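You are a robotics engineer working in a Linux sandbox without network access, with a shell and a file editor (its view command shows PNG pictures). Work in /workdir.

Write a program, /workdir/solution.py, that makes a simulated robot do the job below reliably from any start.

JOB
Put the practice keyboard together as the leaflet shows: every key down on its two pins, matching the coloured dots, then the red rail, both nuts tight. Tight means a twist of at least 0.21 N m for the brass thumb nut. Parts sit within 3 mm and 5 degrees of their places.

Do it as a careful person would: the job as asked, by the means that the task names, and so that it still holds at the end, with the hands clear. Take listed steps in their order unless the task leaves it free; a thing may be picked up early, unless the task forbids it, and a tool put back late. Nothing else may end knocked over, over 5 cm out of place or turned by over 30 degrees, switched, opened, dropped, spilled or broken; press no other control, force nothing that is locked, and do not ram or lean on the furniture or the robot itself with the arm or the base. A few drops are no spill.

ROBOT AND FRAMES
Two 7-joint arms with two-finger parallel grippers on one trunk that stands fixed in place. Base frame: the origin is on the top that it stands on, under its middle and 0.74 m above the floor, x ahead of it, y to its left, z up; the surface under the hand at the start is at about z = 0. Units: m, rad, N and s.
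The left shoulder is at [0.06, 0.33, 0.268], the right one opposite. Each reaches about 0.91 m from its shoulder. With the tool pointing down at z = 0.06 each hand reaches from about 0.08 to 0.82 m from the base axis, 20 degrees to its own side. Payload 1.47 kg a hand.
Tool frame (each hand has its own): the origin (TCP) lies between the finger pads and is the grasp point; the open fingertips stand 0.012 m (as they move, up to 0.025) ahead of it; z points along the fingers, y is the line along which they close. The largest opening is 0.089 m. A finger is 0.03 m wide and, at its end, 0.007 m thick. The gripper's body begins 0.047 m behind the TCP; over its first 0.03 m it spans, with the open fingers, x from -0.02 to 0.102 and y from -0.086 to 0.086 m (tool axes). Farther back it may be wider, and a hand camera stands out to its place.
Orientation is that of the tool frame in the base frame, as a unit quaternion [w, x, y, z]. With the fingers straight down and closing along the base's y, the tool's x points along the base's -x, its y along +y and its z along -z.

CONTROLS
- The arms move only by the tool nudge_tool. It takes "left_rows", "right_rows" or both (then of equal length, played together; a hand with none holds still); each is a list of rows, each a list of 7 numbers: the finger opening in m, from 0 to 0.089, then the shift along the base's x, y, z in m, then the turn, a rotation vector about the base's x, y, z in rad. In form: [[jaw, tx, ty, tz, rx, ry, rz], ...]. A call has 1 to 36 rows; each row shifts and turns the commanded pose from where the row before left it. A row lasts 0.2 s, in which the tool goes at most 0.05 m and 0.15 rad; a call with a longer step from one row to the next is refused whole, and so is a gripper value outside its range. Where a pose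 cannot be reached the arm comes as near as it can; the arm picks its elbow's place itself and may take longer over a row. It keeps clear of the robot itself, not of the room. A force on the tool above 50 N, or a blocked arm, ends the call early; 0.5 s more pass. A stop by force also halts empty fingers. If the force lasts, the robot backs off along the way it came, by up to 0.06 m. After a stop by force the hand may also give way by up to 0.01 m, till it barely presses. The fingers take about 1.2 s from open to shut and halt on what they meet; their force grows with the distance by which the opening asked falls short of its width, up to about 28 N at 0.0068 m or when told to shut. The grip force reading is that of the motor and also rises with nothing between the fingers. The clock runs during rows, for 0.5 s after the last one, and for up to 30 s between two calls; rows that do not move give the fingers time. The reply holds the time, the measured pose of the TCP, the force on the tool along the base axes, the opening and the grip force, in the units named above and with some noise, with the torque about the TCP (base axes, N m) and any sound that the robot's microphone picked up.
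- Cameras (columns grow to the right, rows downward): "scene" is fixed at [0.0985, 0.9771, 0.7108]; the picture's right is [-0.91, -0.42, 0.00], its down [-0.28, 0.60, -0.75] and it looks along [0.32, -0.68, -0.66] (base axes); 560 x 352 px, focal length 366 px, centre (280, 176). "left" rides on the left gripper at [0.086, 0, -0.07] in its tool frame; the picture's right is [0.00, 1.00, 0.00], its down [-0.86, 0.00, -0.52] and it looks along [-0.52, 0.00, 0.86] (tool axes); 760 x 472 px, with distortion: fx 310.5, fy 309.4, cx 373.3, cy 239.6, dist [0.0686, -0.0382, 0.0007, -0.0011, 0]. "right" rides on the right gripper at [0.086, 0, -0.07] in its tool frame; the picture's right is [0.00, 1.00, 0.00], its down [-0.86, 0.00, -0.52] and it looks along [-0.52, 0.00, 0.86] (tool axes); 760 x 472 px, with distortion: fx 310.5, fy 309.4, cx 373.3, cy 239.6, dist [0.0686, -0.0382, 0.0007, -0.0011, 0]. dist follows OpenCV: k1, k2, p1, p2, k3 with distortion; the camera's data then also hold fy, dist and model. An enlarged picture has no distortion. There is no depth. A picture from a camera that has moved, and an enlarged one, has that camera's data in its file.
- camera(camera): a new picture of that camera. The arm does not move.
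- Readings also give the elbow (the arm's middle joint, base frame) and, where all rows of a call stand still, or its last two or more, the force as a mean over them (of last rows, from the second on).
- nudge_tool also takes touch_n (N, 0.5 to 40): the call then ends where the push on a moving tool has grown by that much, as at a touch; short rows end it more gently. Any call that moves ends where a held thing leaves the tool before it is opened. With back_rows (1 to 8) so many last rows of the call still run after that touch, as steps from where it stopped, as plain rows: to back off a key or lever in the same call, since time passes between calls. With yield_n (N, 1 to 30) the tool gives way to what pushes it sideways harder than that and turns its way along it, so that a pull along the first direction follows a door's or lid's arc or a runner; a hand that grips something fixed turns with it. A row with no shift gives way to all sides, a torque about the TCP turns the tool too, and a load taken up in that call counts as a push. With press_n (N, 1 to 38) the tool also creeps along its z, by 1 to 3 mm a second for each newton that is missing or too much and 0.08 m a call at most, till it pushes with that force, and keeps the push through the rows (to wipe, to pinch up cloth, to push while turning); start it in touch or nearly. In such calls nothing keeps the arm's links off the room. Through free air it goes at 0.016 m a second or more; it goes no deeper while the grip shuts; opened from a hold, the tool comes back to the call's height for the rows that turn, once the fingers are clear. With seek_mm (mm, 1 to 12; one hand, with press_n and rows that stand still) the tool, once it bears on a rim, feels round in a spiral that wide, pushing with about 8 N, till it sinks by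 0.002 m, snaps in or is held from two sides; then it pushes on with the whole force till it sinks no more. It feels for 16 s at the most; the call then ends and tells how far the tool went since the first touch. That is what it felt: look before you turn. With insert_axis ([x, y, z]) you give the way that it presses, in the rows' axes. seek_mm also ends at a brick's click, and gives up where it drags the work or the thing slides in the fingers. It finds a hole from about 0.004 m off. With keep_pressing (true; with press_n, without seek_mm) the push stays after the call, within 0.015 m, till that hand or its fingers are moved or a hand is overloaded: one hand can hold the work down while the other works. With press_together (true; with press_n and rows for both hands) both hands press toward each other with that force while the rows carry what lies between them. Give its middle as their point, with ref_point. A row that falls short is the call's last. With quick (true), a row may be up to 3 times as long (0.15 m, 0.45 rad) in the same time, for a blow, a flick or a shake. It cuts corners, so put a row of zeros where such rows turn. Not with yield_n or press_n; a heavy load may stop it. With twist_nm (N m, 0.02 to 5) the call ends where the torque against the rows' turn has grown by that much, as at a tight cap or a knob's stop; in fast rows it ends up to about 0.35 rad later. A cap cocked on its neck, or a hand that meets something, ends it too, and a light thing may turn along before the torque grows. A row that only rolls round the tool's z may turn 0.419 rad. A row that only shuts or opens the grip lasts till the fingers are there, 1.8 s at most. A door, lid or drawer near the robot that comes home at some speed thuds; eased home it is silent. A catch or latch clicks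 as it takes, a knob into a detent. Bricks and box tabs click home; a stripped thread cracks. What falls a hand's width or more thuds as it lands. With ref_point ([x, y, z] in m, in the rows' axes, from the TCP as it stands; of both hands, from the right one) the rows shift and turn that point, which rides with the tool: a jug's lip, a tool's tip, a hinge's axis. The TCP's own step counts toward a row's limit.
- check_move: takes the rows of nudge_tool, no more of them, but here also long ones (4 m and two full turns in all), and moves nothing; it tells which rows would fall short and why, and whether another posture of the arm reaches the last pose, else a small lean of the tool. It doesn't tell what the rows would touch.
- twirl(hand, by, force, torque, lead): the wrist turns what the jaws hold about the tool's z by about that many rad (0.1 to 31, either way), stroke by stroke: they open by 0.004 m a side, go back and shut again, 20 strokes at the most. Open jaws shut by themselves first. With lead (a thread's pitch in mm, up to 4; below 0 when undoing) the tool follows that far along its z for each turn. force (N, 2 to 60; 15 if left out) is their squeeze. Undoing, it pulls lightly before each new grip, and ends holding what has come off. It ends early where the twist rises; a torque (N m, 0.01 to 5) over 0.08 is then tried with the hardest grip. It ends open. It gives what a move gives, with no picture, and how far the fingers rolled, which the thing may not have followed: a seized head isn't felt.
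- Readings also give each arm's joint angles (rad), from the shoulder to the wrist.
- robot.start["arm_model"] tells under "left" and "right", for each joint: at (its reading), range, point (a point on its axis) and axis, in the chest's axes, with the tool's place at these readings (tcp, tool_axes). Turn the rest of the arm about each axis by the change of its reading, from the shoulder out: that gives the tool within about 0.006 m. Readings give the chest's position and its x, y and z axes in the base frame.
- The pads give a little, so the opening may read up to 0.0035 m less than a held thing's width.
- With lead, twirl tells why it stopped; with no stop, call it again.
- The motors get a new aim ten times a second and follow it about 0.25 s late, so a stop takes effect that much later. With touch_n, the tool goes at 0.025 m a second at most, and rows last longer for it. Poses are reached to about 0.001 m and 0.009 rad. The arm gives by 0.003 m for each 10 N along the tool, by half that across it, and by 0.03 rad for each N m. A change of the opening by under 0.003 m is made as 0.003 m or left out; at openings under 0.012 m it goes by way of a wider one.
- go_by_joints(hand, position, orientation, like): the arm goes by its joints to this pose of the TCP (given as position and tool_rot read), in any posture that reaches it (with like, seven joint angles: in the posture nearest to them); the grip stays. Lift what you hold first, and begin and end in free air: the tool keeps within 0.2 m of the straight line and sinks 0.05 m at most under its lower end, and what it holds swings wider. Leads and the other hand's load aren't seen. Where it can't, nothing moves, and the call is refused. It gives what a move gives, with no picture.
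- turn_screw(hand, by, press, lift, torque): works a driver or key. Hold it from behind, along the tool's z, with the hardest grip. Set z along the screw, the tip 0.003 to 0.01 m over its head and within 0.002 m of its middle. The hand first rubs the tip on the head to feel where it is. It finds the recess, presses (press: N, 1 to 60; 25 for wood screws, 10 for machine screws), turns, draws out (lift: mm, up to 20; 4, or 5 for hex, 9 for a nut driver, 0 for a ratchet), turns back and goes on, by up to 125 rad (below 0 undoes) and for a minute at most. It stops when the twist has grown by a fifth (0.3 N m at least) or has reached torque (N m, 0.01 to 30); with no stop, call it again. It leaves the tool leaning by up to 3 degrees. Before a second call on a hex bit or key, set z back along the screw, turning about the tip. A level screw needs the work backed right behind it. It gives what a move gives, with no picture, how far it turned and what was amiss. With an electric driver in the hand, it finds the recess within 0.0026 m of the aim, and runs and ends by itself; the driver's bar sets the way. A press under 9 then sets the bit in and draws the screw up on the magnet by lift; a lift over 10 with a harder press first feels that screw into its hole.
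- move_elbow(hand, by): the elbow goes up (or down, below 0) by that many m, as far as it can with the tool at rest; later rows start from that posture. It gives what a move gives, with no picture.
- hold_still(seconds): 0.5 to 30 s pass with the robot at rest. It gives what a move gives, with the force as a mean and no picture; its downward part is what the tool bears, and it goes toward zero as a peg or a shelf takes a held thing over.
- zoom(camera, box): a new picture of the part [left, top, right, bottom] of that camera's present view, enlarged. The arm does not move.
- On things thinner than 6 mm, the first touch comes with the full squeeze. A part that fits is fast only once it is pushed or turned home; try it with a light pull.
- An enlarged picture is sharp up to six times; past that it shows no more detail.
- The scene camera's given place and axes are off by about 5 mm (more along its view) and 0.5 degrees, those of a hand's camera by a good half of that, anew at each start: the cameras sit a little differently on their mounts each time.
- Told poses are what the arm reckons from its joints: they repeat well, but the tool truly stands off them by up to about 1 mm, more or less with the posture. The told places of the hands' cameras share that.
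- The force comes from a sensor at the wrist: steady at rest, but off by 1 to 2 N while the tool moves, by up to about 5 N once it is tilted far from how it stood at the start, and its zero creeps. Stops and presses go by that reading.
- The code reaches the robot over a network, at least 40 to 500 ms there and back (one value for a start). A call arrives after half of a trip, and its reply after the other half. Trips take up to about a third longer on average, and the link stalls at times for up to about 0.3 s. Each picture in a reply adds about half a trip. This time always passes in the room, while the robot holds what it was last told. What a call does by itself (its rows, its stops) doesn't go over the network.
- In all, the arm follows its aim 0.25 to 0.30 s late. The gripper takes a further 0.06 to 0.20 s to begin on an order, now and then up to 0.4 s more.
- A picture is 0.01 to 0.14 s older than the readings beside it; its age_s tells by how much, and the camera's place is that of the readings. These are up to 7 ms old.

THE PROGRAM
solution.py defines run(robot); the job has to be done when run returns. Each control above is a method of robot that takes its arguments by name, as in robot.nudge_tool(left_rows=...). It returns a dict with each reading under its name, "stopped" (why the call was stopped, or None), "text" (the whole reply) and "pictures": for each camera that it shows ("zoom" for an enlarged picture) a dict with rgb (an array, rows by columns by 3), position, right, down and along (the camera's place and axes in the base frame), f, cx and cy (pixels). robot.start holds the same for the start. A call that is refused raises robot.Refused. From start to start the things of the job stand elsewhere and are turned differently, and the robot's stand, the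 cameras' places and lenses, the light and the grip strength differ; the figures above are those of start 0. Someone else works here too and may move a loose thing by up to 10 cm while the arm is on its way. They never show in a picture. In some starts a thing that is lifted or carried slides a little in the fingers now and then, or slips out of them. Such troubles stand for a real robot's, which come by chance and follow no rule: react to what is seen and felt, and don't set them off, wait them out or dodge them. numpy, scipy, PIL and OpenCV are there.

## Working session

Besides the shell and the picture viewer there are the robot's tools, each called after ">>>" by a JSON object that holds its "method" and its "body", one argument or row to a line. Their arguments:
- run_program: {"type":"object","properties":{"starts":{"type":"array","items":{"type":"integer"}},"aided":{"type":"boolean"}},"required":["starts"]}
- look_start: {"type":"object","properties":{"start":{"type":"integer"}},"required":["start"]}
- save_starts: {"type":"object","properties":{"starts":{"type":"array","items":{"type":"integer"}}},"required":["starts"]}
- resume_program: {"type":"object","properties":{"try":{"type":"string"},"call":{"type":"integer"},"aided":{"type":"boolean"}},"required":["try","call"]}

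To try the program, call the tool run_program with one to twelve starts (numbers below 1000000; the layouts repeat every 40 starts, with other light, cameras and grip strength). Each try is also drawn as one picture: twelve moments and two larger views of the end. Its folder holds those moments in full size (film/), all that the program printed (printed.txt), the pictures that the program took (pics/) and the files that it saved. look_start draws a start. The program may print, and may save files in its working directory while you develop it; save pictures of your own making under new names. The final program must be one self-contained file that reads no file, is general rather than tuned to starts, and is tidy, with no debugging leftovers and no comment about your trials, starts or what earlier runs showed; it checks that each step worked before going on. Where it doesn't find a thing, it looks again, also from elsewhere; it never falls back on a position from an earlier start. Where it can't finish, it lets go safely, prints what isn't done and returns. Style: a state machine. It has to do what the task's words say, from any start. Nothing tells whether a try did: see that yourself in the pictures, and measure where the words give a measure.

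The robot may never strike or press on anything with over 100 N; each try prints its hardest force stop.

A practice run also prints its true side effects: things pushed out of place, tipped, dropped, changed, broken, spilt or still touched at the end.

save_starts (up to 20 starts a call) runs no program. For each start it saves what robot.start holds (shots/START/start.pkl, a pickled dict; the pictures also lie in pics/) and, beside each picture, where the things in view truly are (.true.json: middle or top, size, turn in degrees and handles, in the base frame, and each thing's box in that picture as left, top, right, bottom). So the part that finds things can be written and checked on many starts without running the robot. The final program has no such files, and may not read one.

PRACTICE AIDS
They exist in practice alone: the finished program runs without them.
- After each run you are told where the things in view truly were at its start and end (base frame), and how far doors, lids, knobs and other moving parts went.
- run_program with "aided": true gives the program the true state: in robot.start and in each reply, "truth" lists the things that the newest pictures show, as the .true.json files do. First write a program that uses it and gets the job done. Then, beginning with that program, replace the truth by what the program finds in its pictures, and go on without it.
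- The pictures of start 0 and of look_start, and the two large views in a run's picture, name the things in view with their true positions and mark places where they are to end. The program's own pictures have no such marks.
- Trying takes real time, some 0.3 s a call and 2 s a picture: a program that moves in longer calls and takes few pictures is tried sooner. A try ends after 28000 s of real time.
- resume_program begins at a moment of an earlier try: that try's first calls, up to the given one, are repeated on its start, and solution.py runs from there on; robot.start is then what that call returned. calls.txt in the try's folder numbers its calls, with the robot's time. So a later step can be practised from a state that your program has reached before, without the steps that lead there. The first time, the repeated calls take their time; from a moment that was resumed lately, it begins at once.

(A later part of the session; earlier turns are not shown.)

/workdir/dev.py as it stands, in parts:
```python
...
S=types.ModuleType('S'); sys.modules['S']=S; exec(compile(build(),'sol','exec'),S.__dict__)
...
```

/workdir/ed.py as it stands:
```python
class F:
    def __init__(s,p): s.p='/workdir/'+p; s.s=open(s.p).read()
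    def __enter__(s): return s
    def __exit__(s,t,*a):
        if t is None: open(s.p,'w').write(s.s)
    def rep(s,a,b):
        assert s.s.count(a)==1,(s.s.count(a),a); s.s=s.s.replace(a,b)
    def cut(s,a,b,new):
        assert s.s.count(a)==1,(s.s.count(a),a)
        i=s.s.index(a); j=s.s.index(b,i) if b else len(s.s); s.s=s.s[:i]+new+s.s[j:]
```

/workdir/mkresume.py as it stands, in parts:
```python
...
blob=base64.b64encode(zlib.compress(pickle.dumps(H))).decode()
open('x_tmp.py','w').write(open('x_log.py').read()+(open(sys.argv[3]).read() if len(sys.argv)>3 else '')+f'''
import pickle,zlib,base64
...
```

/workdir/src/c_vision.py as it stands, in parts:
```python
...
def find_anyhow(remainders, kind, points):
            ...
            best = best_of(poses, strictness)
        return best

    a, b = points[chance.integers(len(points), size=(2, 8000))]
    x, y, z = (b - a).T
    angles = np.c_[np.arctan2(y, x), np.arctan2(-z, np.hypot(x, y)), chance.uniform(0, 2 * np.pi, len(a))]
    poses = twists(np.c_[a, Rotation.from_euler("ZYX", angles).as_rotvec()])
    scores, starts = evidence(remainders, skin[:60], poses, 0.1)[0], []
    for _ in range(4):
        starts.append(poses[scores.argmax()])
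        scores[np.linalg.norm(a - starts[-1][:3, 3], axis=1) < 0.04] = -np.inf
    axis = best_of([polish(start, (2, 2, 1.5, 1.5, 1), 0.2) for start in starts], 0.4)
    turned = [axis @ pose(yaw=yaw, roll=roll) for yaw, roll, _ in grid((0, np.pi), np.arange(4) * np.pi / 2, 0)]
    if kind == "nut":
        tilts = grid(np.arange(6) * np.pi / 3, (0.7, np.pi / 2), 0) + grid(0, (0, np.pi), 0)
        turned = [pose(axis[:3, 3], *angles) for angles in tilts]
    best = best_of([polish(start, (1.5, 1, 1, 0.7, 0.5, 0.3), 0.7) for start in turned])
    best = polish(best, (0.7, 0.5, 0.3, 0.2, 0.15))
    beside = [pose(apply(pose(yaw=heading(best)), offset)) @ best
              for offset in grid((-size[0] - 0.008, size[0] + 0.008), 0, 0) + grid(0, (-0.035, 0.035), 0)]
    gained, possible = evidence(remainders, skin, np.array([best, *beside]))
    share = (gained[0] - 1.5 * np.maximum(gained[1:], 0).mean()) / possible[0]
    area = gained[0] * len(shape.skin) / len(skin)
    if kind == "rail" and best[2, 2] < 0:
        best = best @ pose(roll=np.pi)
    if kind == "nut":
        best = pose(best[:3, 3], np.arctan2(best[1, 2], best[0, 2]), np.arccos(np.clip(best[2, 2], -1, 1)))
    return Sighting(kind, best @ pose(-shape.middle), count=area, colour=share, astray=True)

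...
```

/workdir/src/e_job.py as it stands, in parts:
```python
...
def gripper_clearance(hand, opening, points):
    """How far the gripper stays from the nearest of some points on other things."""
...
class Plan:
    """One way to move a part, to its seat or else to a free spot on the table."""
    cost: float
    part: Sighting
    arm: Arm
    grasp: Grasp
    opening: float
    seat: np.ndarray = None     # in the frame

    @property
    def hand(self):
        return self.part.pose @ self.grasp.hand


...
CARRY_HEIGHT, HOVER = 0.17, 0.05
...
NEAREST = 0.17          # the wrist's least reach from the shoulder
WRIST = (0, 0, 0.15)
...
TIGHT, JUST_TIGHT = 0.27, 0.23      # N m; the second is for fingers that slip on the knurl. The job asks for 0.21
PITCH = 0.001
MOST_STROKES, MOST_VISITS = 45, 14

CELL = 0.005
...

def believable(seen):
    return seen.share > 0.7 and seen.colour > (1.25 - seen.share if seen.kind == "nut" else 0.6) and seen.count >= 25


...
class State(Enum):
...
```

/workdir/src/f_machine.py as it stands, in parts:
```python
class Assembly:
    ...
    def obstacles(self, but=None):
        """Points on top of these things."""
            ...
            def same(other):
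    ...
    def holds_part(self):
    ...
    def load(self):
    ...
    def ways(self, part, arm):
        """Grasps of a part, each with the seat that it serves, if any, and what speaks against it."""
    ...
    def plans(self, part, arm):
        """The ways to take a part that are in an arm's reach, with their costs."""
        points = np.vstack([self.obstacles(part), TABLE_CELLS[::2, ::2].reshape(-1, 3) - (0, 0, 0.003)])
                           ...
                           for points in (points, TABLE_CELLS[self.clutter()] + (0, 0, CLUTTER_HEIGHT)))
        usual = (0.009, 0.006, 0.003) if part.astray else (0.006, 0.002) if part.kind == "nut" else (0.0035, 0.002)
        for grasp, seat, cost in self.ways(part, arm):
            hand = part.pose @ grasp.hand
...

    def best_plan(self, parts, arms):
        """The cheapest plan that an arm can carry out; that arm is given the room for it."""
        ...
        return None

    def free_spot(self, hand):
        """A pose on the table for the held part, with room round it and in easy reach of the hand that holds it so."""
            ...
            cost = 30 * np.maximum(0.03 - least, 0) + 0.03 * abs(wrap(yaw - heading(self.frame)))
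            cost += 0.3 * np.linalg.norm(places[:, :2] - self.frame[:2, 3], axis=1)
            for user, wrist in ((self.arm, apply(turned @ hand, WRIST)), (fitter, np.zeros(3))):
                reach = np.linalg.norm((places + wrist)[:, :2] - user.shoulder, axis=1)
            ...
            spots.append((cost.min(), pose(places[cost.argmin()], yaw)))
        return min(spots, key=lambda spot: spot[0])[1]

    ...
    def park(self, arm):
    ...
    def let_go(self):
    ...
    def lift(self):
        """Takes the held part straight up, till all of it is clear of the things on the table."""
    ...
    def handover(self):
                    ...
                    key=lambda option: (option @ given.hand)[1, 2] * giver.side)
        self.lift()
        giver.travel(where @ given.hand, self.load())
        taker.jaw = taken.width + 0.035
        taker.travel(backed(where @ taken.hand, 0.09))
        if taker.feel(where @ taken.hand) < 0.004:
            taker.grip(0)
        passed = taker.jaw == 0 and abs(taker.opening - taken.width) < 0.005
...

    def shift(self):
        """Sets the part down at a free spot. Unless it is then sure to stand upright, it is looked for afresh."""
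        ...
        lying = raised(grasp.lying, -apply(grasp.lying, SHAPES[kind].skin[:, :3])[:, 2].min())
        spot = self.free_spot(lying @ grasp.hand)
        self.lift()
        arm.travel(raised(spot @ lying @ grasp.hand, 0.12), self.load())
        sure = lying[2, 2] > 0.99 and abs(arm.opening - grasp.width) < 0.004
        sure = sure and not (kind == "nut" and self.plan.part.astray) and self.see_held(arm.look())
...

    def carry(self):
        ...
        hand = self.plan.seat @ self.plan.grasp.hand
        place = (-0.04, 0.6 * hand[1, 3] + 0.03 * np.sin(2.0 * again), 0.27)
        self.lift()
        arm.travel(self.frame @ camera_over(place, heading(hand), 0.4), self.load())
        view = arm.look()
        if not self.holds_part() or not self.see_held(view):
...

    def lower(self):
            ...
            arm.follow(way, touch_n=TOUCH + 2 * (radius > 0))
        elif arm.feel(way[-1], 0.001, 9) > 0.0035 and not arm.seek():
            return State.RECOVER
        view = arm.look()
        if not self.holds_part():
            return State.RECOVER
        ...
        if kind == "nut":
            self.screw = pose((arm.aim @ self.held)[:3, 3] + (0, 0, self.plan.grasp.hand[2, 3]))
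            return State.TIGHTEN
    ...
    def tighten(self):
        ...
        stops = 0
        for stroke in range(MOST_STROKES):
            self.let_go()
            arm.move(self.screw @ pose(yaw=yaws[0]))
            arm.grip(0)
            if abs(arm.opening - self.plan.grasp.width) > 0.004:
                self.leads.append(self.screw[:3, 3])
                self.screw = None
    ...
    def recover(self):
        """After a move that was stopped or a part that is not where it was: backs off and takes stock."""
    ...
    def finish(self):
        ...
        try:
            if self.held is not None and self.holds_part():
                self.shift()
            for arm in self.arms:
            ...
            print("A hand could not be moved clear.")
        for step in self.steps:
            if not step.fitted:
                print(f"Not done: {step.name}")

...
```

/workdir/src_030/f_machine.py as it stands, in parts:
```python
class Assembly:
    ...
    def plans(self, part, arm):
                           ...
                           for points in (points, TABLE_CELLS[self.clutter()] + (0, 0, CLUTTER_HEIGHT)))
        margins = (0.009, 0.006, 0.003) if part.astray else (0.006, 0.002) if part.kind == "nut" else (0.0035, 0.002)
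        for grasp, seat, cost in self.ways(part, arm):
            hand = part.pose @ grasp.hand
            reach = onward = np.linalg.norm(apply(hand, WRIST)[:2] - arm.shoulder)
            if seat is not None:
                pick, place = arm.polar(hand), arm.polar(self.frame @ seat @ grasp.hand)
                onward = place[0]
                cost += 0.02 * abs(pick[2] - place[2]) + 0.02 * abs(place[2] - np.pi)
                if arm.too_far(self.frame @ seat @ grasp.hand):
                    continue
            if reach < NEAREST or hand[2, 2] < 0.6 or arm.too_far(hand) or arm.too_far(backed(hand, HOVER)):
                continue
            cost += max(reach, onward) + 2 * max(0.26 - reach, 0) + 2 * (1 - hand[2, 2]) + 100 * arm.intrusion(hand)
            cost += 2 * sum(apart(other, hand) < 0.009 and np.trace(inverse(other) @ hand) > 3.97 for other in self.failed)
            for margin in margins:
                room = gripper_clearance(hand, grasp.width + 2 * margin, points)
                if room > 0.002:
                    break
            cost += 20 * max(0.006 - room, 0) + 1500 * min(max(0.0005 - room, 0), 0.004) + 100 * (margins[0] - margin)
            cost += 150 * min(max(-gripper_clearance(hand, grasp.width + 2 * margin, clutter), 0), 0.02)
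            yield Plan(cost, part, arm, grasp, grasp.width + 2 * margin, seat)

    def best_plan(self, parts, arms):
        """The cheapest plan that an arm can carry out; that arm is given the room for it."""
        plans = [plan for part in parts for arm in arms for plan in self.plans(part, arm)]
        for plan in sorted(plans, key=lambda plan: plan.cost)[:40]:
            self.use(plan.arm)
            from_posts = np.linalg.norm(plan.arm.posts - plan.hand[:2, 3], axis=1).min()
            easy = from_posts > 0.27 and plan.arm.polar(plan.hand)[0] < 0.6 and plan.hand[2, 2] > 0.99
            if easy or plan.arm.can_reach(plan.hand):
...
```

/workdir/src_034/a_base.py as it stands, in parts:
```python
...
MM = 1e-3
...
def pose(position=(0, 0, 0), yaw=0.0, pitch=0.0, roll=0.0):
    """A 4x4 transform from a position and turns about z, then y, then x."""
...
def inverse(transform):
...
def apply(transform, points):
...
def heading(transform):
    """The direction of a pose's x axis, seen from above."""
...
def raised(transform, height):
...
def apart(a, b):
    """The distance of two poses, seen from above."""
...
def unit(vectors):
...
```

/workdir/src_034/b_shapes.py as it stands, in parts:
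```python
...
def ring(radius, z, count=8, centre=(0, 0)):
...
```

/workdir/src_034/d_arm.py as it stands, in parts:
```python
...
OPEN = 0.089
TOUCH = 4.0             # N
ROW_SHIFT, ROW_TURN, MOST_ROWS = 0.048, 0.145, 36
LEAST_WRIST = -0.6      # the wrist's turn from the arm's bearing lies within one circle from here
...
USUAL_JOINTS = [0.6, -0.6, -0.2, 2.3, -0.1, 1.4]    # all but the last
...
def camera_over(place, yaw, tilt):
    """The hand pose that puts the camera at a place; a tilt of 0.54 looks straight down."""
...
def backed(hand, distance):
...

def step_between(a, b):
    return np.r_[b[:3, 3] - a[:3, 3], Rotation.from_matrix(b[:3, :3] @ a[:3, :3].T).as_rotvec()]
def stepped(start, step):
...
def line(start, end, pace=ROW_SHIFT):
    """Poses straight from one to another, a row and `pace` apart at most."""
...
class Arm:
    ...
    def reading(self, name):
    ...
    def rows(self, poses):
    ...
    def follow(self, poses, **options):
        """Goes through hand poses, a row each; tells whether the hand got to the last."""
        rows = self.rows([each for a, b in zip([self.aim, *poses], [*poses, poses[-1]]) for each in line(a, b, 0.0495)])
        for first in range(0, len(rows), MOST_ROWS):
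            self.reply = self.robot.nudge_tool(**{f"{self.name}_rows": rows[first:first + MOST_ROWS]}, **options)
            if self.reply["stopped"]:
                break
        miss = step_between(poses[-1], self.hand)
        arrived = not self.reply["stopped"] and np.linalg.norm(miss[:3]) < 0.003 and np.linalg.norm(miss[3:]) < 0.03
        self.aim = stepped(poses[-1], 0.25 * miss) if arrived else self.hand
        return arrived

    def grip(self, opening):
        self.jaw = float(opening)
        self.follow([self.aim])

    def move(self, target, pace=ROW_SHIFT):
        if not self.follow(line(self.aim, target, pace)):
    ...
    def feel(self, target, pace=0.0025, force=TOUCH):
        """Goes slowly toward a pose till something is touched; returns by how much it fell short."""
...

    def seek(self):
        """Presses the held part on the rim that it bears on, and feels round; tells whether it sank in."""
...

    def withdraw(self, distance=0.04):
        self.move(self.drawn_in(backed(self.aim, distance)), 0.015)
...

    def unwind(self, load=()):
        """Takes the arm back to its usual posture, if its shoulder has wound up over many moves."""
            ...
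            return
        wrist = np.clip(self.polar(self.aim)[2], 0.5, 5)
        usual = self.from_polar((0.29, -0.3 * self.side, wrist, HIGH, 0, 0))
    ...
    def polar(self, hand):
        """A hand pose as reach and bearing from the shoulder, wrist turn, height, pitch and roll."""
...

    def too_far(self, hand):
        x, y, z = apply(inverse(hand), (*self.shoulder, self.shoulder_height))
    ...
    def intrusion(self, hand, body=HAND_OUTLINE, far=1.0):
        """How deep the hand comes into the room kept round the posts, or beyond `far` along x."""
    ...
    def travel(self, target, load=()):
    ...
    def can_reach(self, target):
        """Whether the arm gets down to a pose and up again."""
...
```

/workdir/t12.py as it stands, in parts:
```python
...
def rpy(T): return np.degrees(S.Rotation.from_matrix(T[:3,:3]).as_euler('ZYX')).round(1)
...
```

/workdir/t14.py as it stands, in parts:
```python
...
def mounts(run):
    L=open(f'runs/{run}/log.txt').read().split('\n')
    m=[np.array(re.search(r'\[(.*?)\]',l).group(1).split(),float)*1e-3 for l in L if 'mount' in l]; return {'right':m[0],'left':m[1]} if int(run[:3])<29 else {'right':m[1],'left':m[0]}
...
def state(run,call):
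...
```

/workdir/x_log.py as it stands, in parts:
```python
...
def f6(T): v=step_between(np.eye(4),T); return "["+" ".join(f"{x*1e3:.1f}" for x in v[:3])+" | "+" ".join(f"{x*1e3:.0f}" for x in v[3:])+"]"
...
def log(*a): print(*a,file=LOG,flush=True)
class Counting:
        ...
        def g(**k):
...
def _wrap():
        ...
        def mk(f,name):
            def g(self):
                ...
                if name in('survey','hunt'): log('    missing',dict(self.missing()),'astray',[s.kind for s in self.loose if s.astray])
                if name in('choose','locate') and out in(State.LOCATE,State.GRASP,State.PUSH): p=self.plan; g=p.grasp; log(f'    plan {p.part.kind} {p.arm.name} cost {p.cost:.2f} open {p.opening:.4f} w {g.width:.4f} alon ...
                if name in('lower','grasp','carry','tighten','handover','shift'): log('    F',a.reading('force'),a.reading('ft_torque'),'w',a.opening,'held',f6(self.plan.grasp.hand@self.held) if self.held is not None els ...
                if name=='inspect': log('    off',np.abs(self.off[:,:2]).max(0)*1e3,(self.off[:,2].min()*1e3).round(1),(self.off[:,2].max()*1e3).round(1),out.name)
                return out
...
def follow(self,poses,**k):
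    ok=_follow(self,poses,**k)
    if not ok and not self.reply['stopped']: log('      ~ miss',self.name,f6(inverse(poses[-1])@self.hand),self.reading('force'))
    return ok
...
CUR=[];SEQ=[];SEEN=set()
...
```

```bash
cd /workdir && python3 - <<'E'
from ed import F
with F('src/d_arm.py') as f:
    f.cut('        for first in range(0, len(rows), MOST_ROWS):','    def grip(self','''        for first in range(0, len(rows), MOST_ROWS):
            self.reply = self.robot.nudge_tool(**{f"{self.name}_rows": rows[first:first + MOST_ROWS]}, **options)
            cut_short = bool(self.reply["stopped"]) or "out of reach" in self.reply["text"]
            if cut_short:
                break
        miss = step_between(poses[-1], self.hand)
        arrived = not self.reply["stopped"] and np.linalg.norm(miss[:3]) < 0.003 and np.linalg.norm(miss[3:]) < 0.03
        if not cut_short and np.linalg.norm(self.reading("force")) > FIRM:
            self.aim = poses[-1]        # the arm gives under a push, and springs back after it
        else:
            self.aim = stepped(poses[-1], 0.25 * miss) if arrived and not cut_short else self.hand
        return arrived

''')
    f.cut('    def seek(self):','    def withdraw(','''    def stir(self, goal):
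        """Presses the held part on the tip that it bears on, and goes round in widening circles till it sinks to a pose."""
        for radius in (0.8, 1.4, 2.0, 2.6, 3.2):
            if self.hand[2, 3] - goal[2, 3] > 0.0025:
                middle = raised(goal, self.aim[2, 3] - goal[2, 3])
                self.follow([pose(MM * point) @ middle for point in ring(radius, 0, 12)[[*range(12), 0]]] + [middle], press_n=4)
                self.aim = raised(goal, self.hand[2, 3] - goal[2, 3])

''')
    f.rep('TOUCH = 4.0             # N','TOUCH, FIRM = 4.0, 3.0  # N: a rise that counts as a touch, and a reading that is more than noise')
    f.cut('    def unwind(self','        wrist = np.clip','''    def wound_up(self, slack=1.3):
        """Whether the shoulder or the wrist has turned far from its usual posture over many moves."""
        return np.abs(self.reading("joint angles")[[0, 2, 4]] - (USUAL_JOINTS[0], 0, 0)).max() > slack

    def unwind(self, load=()):
        """Takes the arm back to its usual posture, if it has wound up."""
        if not self.wound_up():
            return
''')
    f.rep('''    def too_far(self, hand):''','''    def strain(self, hand, shifts=(0, 0, 0)):
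        """How near the wrist comes to its stop or to being straight at a hand pose, or at shifted copies of it."""
        away = (hand[:3, 3] + shifts)[..., :2] - self.shoulder
        wrist = (self.side * (heading(hand) - np.arctan2(away[..., 1], away[..., 0])) - LEAST_WRIST) % (2 * np.pi)
        return np.maximum(np.abs(wrist - 3.3) - 2.5, 0) + np.maximum(-unit(away) @ hand[:2, 2] - 0.15, 0)

    def too_far(self, hand):''')
    f.rep('''def step_between(a, b):''','''def leant(hand, roll):
    """A hand pose, rolled sideways about its fingertips."""
    return backed(backed(hand, -0.021) @ pose(roll=roll), 0.021)


def step_between(a, b):''')
with F('src/e_job.py') as f:
    f.rep('''    seat: np.ndarray = None     # in the frame

    @property
    def hand(self):
        return self.part.pose @ self.grasp.hand''','''    seat: np.ndarray = None     # in the frame
    roll: float = 0.0           # the hand leans away from a high neighbour; the part comes into line as it is gripped

    @property
    def hand(self):
        return leant(self.part.pose @ self.grasp.hand, self.roll)''')
    f.rep('PITCH = 0.001\n','PITCH = 0.001\nGIVE = 0.00015          # m by which the arm gives sideways for each N\n')
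with F('src/f_machine.py') as f:
    f.cut('        usual = (0.009, 0.006, 0.003)','    def best_plan','''        margins = (0.009, 0.006, 0.003) if part.astray else (0.006, 0.002) if part.kind == "nut" else (0.0035, 0.002)
        stances = [(margin, 0, 100 * (margins[0] - margin)) for margin in margins]
        stances += [(0.003, roll, stances[-1][2] + 2 * abs(roll)) for roll in (0.1, -0.1, 0.2, -0.2) if part.kind != "nut"]
        for grasp, seat, cost in self.ways(part, arm):
            hand = part.pose @ grasp.hand
            reach = onward = np.linalg.norm(apply(hand, WRIST)[:2] - arm.shoulder)
            if seat is None:
                cost += 0.5 * arm.strain(hand)
            else:
                pick, place = arm.polar(hand), arm.polar(self.frame @ seat @ grasp.hand)
                onward = place[0]
                cost += 0.02 * abs(pick[2] - place[2]) + 0.02 * abs(place[2] - np.pi)
                if arm.too_far(self.frame @ seat @ grasp.hand):
                    continue
            if reach < NEAREST or hand[2, 2] < 0.6 or arm.too_far(hand) or arm.too_far(backed(hand, HOVER)):
                continue
            cost += max(reach, onward) + 2 * max(0.26 - reach, 0) + 2 * (1 - hand[2, 2]) + 100 * arm.intrusion(hand)
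            for margin, roll, against in stances if grasp.width else [(0, 0, 0)]:
                plan = Plan(cost + against, part, arm, grasp, grasp.width + 2 * margin, seat, roll)
                way = [plan.hand] if grasp.width else line(hand, pose(grasp.stroke) @ hand, 0.02) + [hand]
                room = min(gripper_clearance(there, plan.opening, points) for there in way)
                plan.cost += 20 * max(0.006 - room, 0) + 1000 * min(max(0.0015 - room, 0), 0.006)
                plan.cost += 150 * min(max(-gripper_clearance(plan.hand, plan.opening, clutter), 0), 0.02)
                plan.cost += 2 * sum(alike(other, plan.hand) for other in self.failed)
                yield plan
                if room > 0.003:
                    break

''')
    f.rep('''        return min(spots, key=lambda spot: spot[0])[1]''','''        spots = [spot for _, spot in sorted(spots, key=lambda entry: entry[0])]
        untried = [spot for spot in spots if not any(alike(other, spot @ hand) for other in self.failed)]
        return next((spot for spot in untried[:6] if self.arm.can_reach(spot @ hand)), (untried + spots)[0])''')
    f.rep('''            cost += 0.3 * np.linalg.norm(places[:, :2] - self.frame[:2, 3], axis=1)
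''','''            cost += 0.3 * np.linalg.norm(places[:, :2] - self.frame[:2, 3], axis=1) + self.arm.strain(turned @ hand, places)
''')
    f.rep('''        spot = self.free_spot(lying @ grasp.hand)
        self.lift()
        arm.travel(raised(spot @ lying @ grasp.hand, 0.12), self.load())
''','''        self.lift()
        spot = self.free_spot(lying @ grasp.hand)
        self.failed.append(spot @ lying @ grasp.hand)
        arm.travel(raised(spot @ lying @ grasp.hand, 0.12), self.load())
        self.failed.pop()
''')
    f.rep('''        place = (-0.04, 0.6 * hand[1, 3] + 0.03 * np.sin(2.0 * again), 0.27)
        self.lift()
        arm.travel(self.frame @ camera_over(place, heading(hand), 0.4), self.load())
''','''        over = self.frame @ camera_over((-0.04, 0.6 * hand[1, 3] + 0.03 * np.sin(2.0 * again), 0.27), heading(hand), 0.4)
        self.lift()
        arm.travel(over, self.load())
        if arm.wound_up(2.1):
            arm.unwind(self.load())
            arm.travel(over, self.load())
''')
    f.rep('''        elif arm.feel(way[-1], 0.001, 9) > 0.0035 and not arm.seek():
            return State.RECOVER
''','''        else:
            arm.feel(way[-1], 0.001, 9)
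            arm.stir(way[-1])
''')
    f.rep('''self.screw = pose((arm.aim @ self.held)[:3, 3] + (0, 0, self.plan.grasp.hand[2, 3]))''','''self.screw = pose((arm.hand @ self.held)[:3, 3] + (0, 0, self.plan.grasp.hand[2, 3]))''')
    f.rep('''        for stroke in range(MOST_STROKES):
            self.let_go()
''','''        for stroke in range(MOST_STROKES):
            push = arm.reading("force") * (1, 1, 0)
            if np.linalg.norm(push) > FIRM:
                self.screw = pose(GIVE * push) @ self.screw     # the hand turns beside the stud
            self.let_go()
''')
    f.cut('''        try:
            if self.held is not None and self.holds_part():''','        for step in self.steps:\n            if not step.fitted:\n                print','''        for _ in range(4):
            try:
                if self.held is not None and self.holds_part():
                    self.shift()
                for arm in self.arms:
                    self.park(arm)
                break
            except (Halted, self.robot.Refused):
                with suppress(Halted, self.robot.Refused):
                    self.recover()
        else:
            print("A hand could not be moved clear.")
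''')
with F('src/e_job.py') as f:
    f.rep('''def believable(seen):''','''def alike(a, b):
    """Whether two hand poses are much the same."""
    return apart(a, b) < 0.009 and np.trace(inverse(a) @ b) > 3.993


def believable(seen):''')
E
sed -n 1,24p src/a_base.py; grep -n "def ring" -A5 src/*.py; grep -n "def apart" -A4 src/*.py;  grep -n "def unit" -A3 src/*.py
```

```text
"""Assembles the practice keyboard: white keys, black keys, stop rail, thumb nuts.

Parts are located by fitting their outlines to the hand cameras' pictures. Each
one is measured again in the fingers, in the same picture as the frame, before
it is lowered on its pins. `Assembly` at the end of the file is the state machine.
"""
import itertools
from collections import Counter
from dataclasses import dataclass
from enum import Enum, auto
from functools import lru_cache

import cv2
import numpy as np
from scipy import ndimage
from scipy.optimize import least_squares
from scipy.spatial.transform import Rotation

MM = 1e-3


# ---------------------------------------------------------------- poses

def pose(position=(0, 0, 0), yaw=0.0, pitch=0.0, roll=0.0):
src/b_shapes.py:134:def ring(radius, z, count=8, centre=(0, 0)):
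src/b_shapes.py-135-    angle = np.arange(count) * 2 * np.pi / count
src/b_shapes.py-136-    return np.c_[centre[0] + radius * np.cos(angle), centre[1] + radius * np.sin(angle), np.full(count, z)]
src/b_shapes.py-137-
src/b_shapes.py-138-
src/b_shapes.py-139-# The frame, in mm: x from its front to its back, y to the left, z up from the table.
src/a_base.py:68:def apart(a, b):
src/a_base.py-69-    """The distance of two poses, seen from above."""
src/a_base.py-70-    return np.linalg.norm(a[:2, 3] - b[:2, 3])
src/a_base.py-71-
src/a_base.py-72-
src/a_base.py:77:def unit(vectors):
src/a_base.py-78-    return vectors / np.maximum(np.linalg.norm(vectors, axis=-1, keepdims=True), 1e-12)
src/a_base.py-79-
src/a_base.py-80-
```

```bash
cd /workdir && python3 - <<'E'
from ed import F
with F('src/a_base.py') as f:
    f.rep('from dataclasses','from contextlib import suppress\nfrom dataclasses')
with F('src/d_arm.py') as f:
    f.rep('''        return np.abs(self.reading("joint angles")[[0, 2, 4]] - (USUAL_JOINTS[0], 0, 0)).max() > slack''',
    '''        shoulder, _, upper_arm, _, forearm = self.reading("joint angles")[:5]
        return max(abs(shoulder - USUAL_JOINTS[0]), abs(upper_arm) + 0.15, abs(forearm)) > slack''')
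E
cat > t36.py <<'E'
from t14 import *
import glob,sys
n=0;T=0
for d in sorted(glob.glob('runs/034_start*')):
    run=d[5:]; L=open(d+'/log.txt').read().split('\n')
    for i,l in enumerate(L):
        if not l.startswith('choose'): continue
        old=next((x for x in L[i+1:i+4] if x.startswith('    plan') or x[:1]!=' '),'')
        if not old.startswith('    plan'): continue
        call=int(l.split()[2]); A,H=state(run,call)
        astray=[s for s in A.loose if s.astray]
        parts=astray[:1] or [s for s in A.loose if s.kind==A.step.kind]
        t=time.time(); ps=sorted((p for part in parts for a in A.arms for p in A.plans(part,a)),key=lambda p:p.cost); T=max(T,time.time()-t); n+=1
        p=ps[0]; g=p.grasp; o=old.split(); k=o.index('cost')
        if p.roll or p.arm.name!=o[k-1] or ('SHIFT' in old)!=(p.seat is None) or abs(p.opening-float(o[k+3]))>.0005:
            print(run[4:],call,' '.join(o[1:]).replace('left 0 ',''),'\n       ->',p.arm.name,f'{p.cost:.2f} open {p.opening:.4f} along {g.along:.3f} roll {p.roll}',(p.hand[:3,3]*1e3).round(0),rpy(p.hand).round(0),'SHIFT' if p.seat is None else '','room',round(S.gripper_clearance(p.hand,p.opening,A.obstacles(p.part))*1e3,1))
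print(n,T)
E
python3 dev.py; python3 t36.py | cut -c1-190
```

```text
Still running in the background as job /tmp/bash_jobs.1000/77ba53524a66 (pid 18186).
```

```bash
cd /tmp/bash_jobs.1000/77ba53524a66 && ls && cat rc 2>/dev/null; cat stdout | head -80; cat stderr | tail; ps aux | grep t36 | head -3
```

```text
pid
rc
stderr
stdout
waiter
0
start46 172 A right cost 1.58 open 0.0192 w 0.0122 along 0.102 q 0 [130. -95. 37.] [98. -0. 0.] SHIFT 
       -> left 1.74 open 0.0192 along 0.102 roll 0 [130. -95.  37.] [98. -0.  0.] SHIFT room 50.0
start47 193 G left cost 2.61 open 0.0263 w 0.0223 along -0.107 q 0 [294. 44. 37.] [-180. 0. 0.] SHIFT 
       -> right 1.19 open 0.0182 along 0.038 roll -0.2 [439.  51.  36.] [  0.  -0. -12.]  room 3.5
start47 208 G left cost 2.36 open 0.0263 w 0.0223 along -0.107 q 0 [294. 45. 37.] [-180. 0. 0.] SHIFT 
       -> right 1.19 open 0.0182 along 0.038 roll -0.2 [439.  51.  36.] [  0.  -0. -12.]  room 3.6
start47 225 G left cost 3.33 open 0.0263 w 0.0223 along -0.122 q 0 [279. 44. 37.] [ 0. 0. -0.] SHIFT 
       -> right 1.19 open 0.0182 along 0.038 roll -0.2 [439.  50.  36.] [  0.   0. -12.]  room 3.4
start47 241 G left cost 3.03 open 0.0263 w 0.0223 along -0.122 q 0 [279. 44. 37.] [-180. 0. 0.] SHIFT 
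       -> right 1.19 open 0.0182 along 0.038 roll -0.2 [439.  51.  37.] [  0.  -0. -12.]  room 3.5
start47 257 G left cost 2.88 open 0.0263 w 0.0223 along -0.137 q 0 [264. 45. 37.] [ 0. -0. 0.] SHIFT 
       -> right 1.19 open 0.0182 along 0.038 roll -0.2 [439.  51.  37.] [  0.  -0. -12.]  room 3.6
start47 275 G left cost 3.67 open 0.0263 w 0.0223 along -0.137 q 0 [264. 44. 37.] [-180. 0. -0.] SHIFT 
       -> right 1.19 open 0.0182 along 0.038 roll -0.2 [439.  50.  37.] [  0.  -0. -11.]  room 3.4
start47 293 G left cost 4.54 open 0.0263 w 0.0223 along -0.107 q 0 [294. 44. 37.] [ 0. -0. 0.] SHIFT 
       -> right 1.19 open 0.0182 along 0.038 roll -0.2 [439.  51.  37.] [  0.  -0. -12.]  room 3.5
start47 309 G left cost 4.50 open 0.0263 w 0.0223 along -0.107 q 0 [294. 44. 37.] [ 0. -0. -0.] SHIFT 
       -> right 1.19 open 0.0182 along 0.038 roll -0.2 [439.  51.  37.] [  0.  -0. -12.]  room 3.6
start47 325 G left cost 4.79 open 0.0162 w 0.0122 along -0.077 q 0 [318. 46. 36.] [-180. 14. -0.] SHIFT 
       -> right 1.19 open 0.0182 along 0.038 roll -0.2 [439.  50.  37.] [  0.  -0. -11.]  room 3.5
start47 342 G left cost 4.36 open 0.0263 w 0.0223 along -0.122 q 0 [279. 45. 37.] [-180. 0. 0.] SHIFT 
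       -> right 1.19 open 0.0182 along 0.038 roll -0.2 [439.  51.  37.] [  0.  -0. -12.]  room 3.7
start47 358 G left cost 4.66 open 0.0162 w 0.0122 along -0.077 q 0 [317. 46. 36.] [ 0. -14. -0.] SHIFT 
       -> right 1.19 open 0.0182 along 0.038 roll -0.2 [439.  51.  37.] [  0.  -0. -12.]  room 3.5
start47 372 G right cost 0.87 open 0.0162 w 0.0122 along 0.038 q 0 [210. -58. 37.] [-91. 0. 0.] 
       -> right 1.08 open 0.0182 along 0.038 roll 0.1 [208. -58.  37.] [-90.  -0.   6.]  room 1.4
start47 400 G left cost 1.51 open 0.0192 w 0.0122 along -0.062 q 0 [211. 44. 37.] [-90. -0. -0.] SHIFT 
       -> right 1.16 open 0.0182 along 0.038 roll 0.2 [207. -57.  37.] [-90.  -0.  12.]  room 1.8
start47 611 rail left cost 1.32 open 0.0290 w 0.0220 along -0.006 q 0 [124. 122. 30.] [-103. 0. 0.] SHIFT 
       -> right 1.39 open 0.0290 along 0.015 roll 0 [129. 142.  30.] [-103.    0.    0.]  room 50.0
start52 172 G left cost 1.46 open 0.0192 w 0.0122 along -0.003 q 0 [386. 51. 37.] [-0. -0. -0.] SHIFT 
       -> right 0.98 open 0.0182 along 0.038 roll -0.1 [427.  52.  37.] [-0. -0. -6.]  room 3.9
start53 111 E right cost 0.78 open 0.0169 w 0.0129 along 0.038 q 0 [ 386. -177. 37.] [ 0. -0. 0.] 
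       -> right 0.95 open 0.0189 along 0.038 roll -0.1 [ 386. -175.   37.] [ 0. -0. -6.]  room 2.9
start53 152 G left cost 1.38 open 0.0192 w 0.0122 along -0.003 q 0 [347. 146. 37.] [ 0. -0. -0.] SHIFT 
       -> left 0.94 open 0.0182 along 0.038 roll -0.1 [387. 148.  36.] [ 0. -0. -6.]  room 3.4
start54 111 E right cost 0.95 open 0.0169 w 0.0129 along 0.038 q 0 [ 392. -170. 37.] [ 0. -0. 0.] 
       -> right 1.70 open 0.0293 along -0.137 roll 0 [ 217. -165.   37.] [ 0. -0.  0.] SHIFT room 6.4
start58 489 rail left cost 0.76 open 0.0290 w 0.0220 along 0.015 q 0 [121. 121. 30.] [-92. -0. 0.] 
       -> right 0.54 open 0.0290 along 0.015 roll 0 [121. 121.  30.] [-92.  -0.   0.]  room 50.0
start61 102 E left cost 1.49 open 0.0199 w 0.0129 along -0.003 q 0 [429. 33. 37.] [ 3. -0. -0.] SHIFT 
       -> left 1.00 open 0.0189 along 0.068 roll 0.1 [499.  35.  37.] [ 3. -0.  6.]  room 4.6
225 19.227121829986572
agent    18222  0.0  0.0   4320  2672 ?        S    22:30   0:00 grep t36
```

```bash
cd /workdir && python3 - <<'E'
from ed import F
with F('x_log.py') as f:
    f.rep("along {g.along:.3f} q {g.quarter}","along {g.along:.3f} roll {p.roll} q {g.quarter}")
    f.rep("""    if not ok and not self.reply['stopped']: log(""","""    if 'press_n' in k: log('      ~ stir',f6(inverse(poses[-1])@self.hand),self.reading('force'))
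    if 'twist_nm' in k: PUSH.append(int(round(np.linalg.norm(self.reading('force')[:2]))))
    if not ok and not self.reply['stopped'] and 'press_n' not in k: log(""")
    f.rep("CUR=[];","PUSH=[];CUR=[];")
    f.rep("                if name=='inspect': log(","                if name=='tighten': log('    pushes',*PUSH); PUSH.clear()\n                if name=='inspect': log(")
E
python3 dev.py x_log.py && python3 -c "import ast;ast.parse(open('solution.py').read())" && rm -rf src_036 && cp -r src src_036
```

```text
(no output)
```

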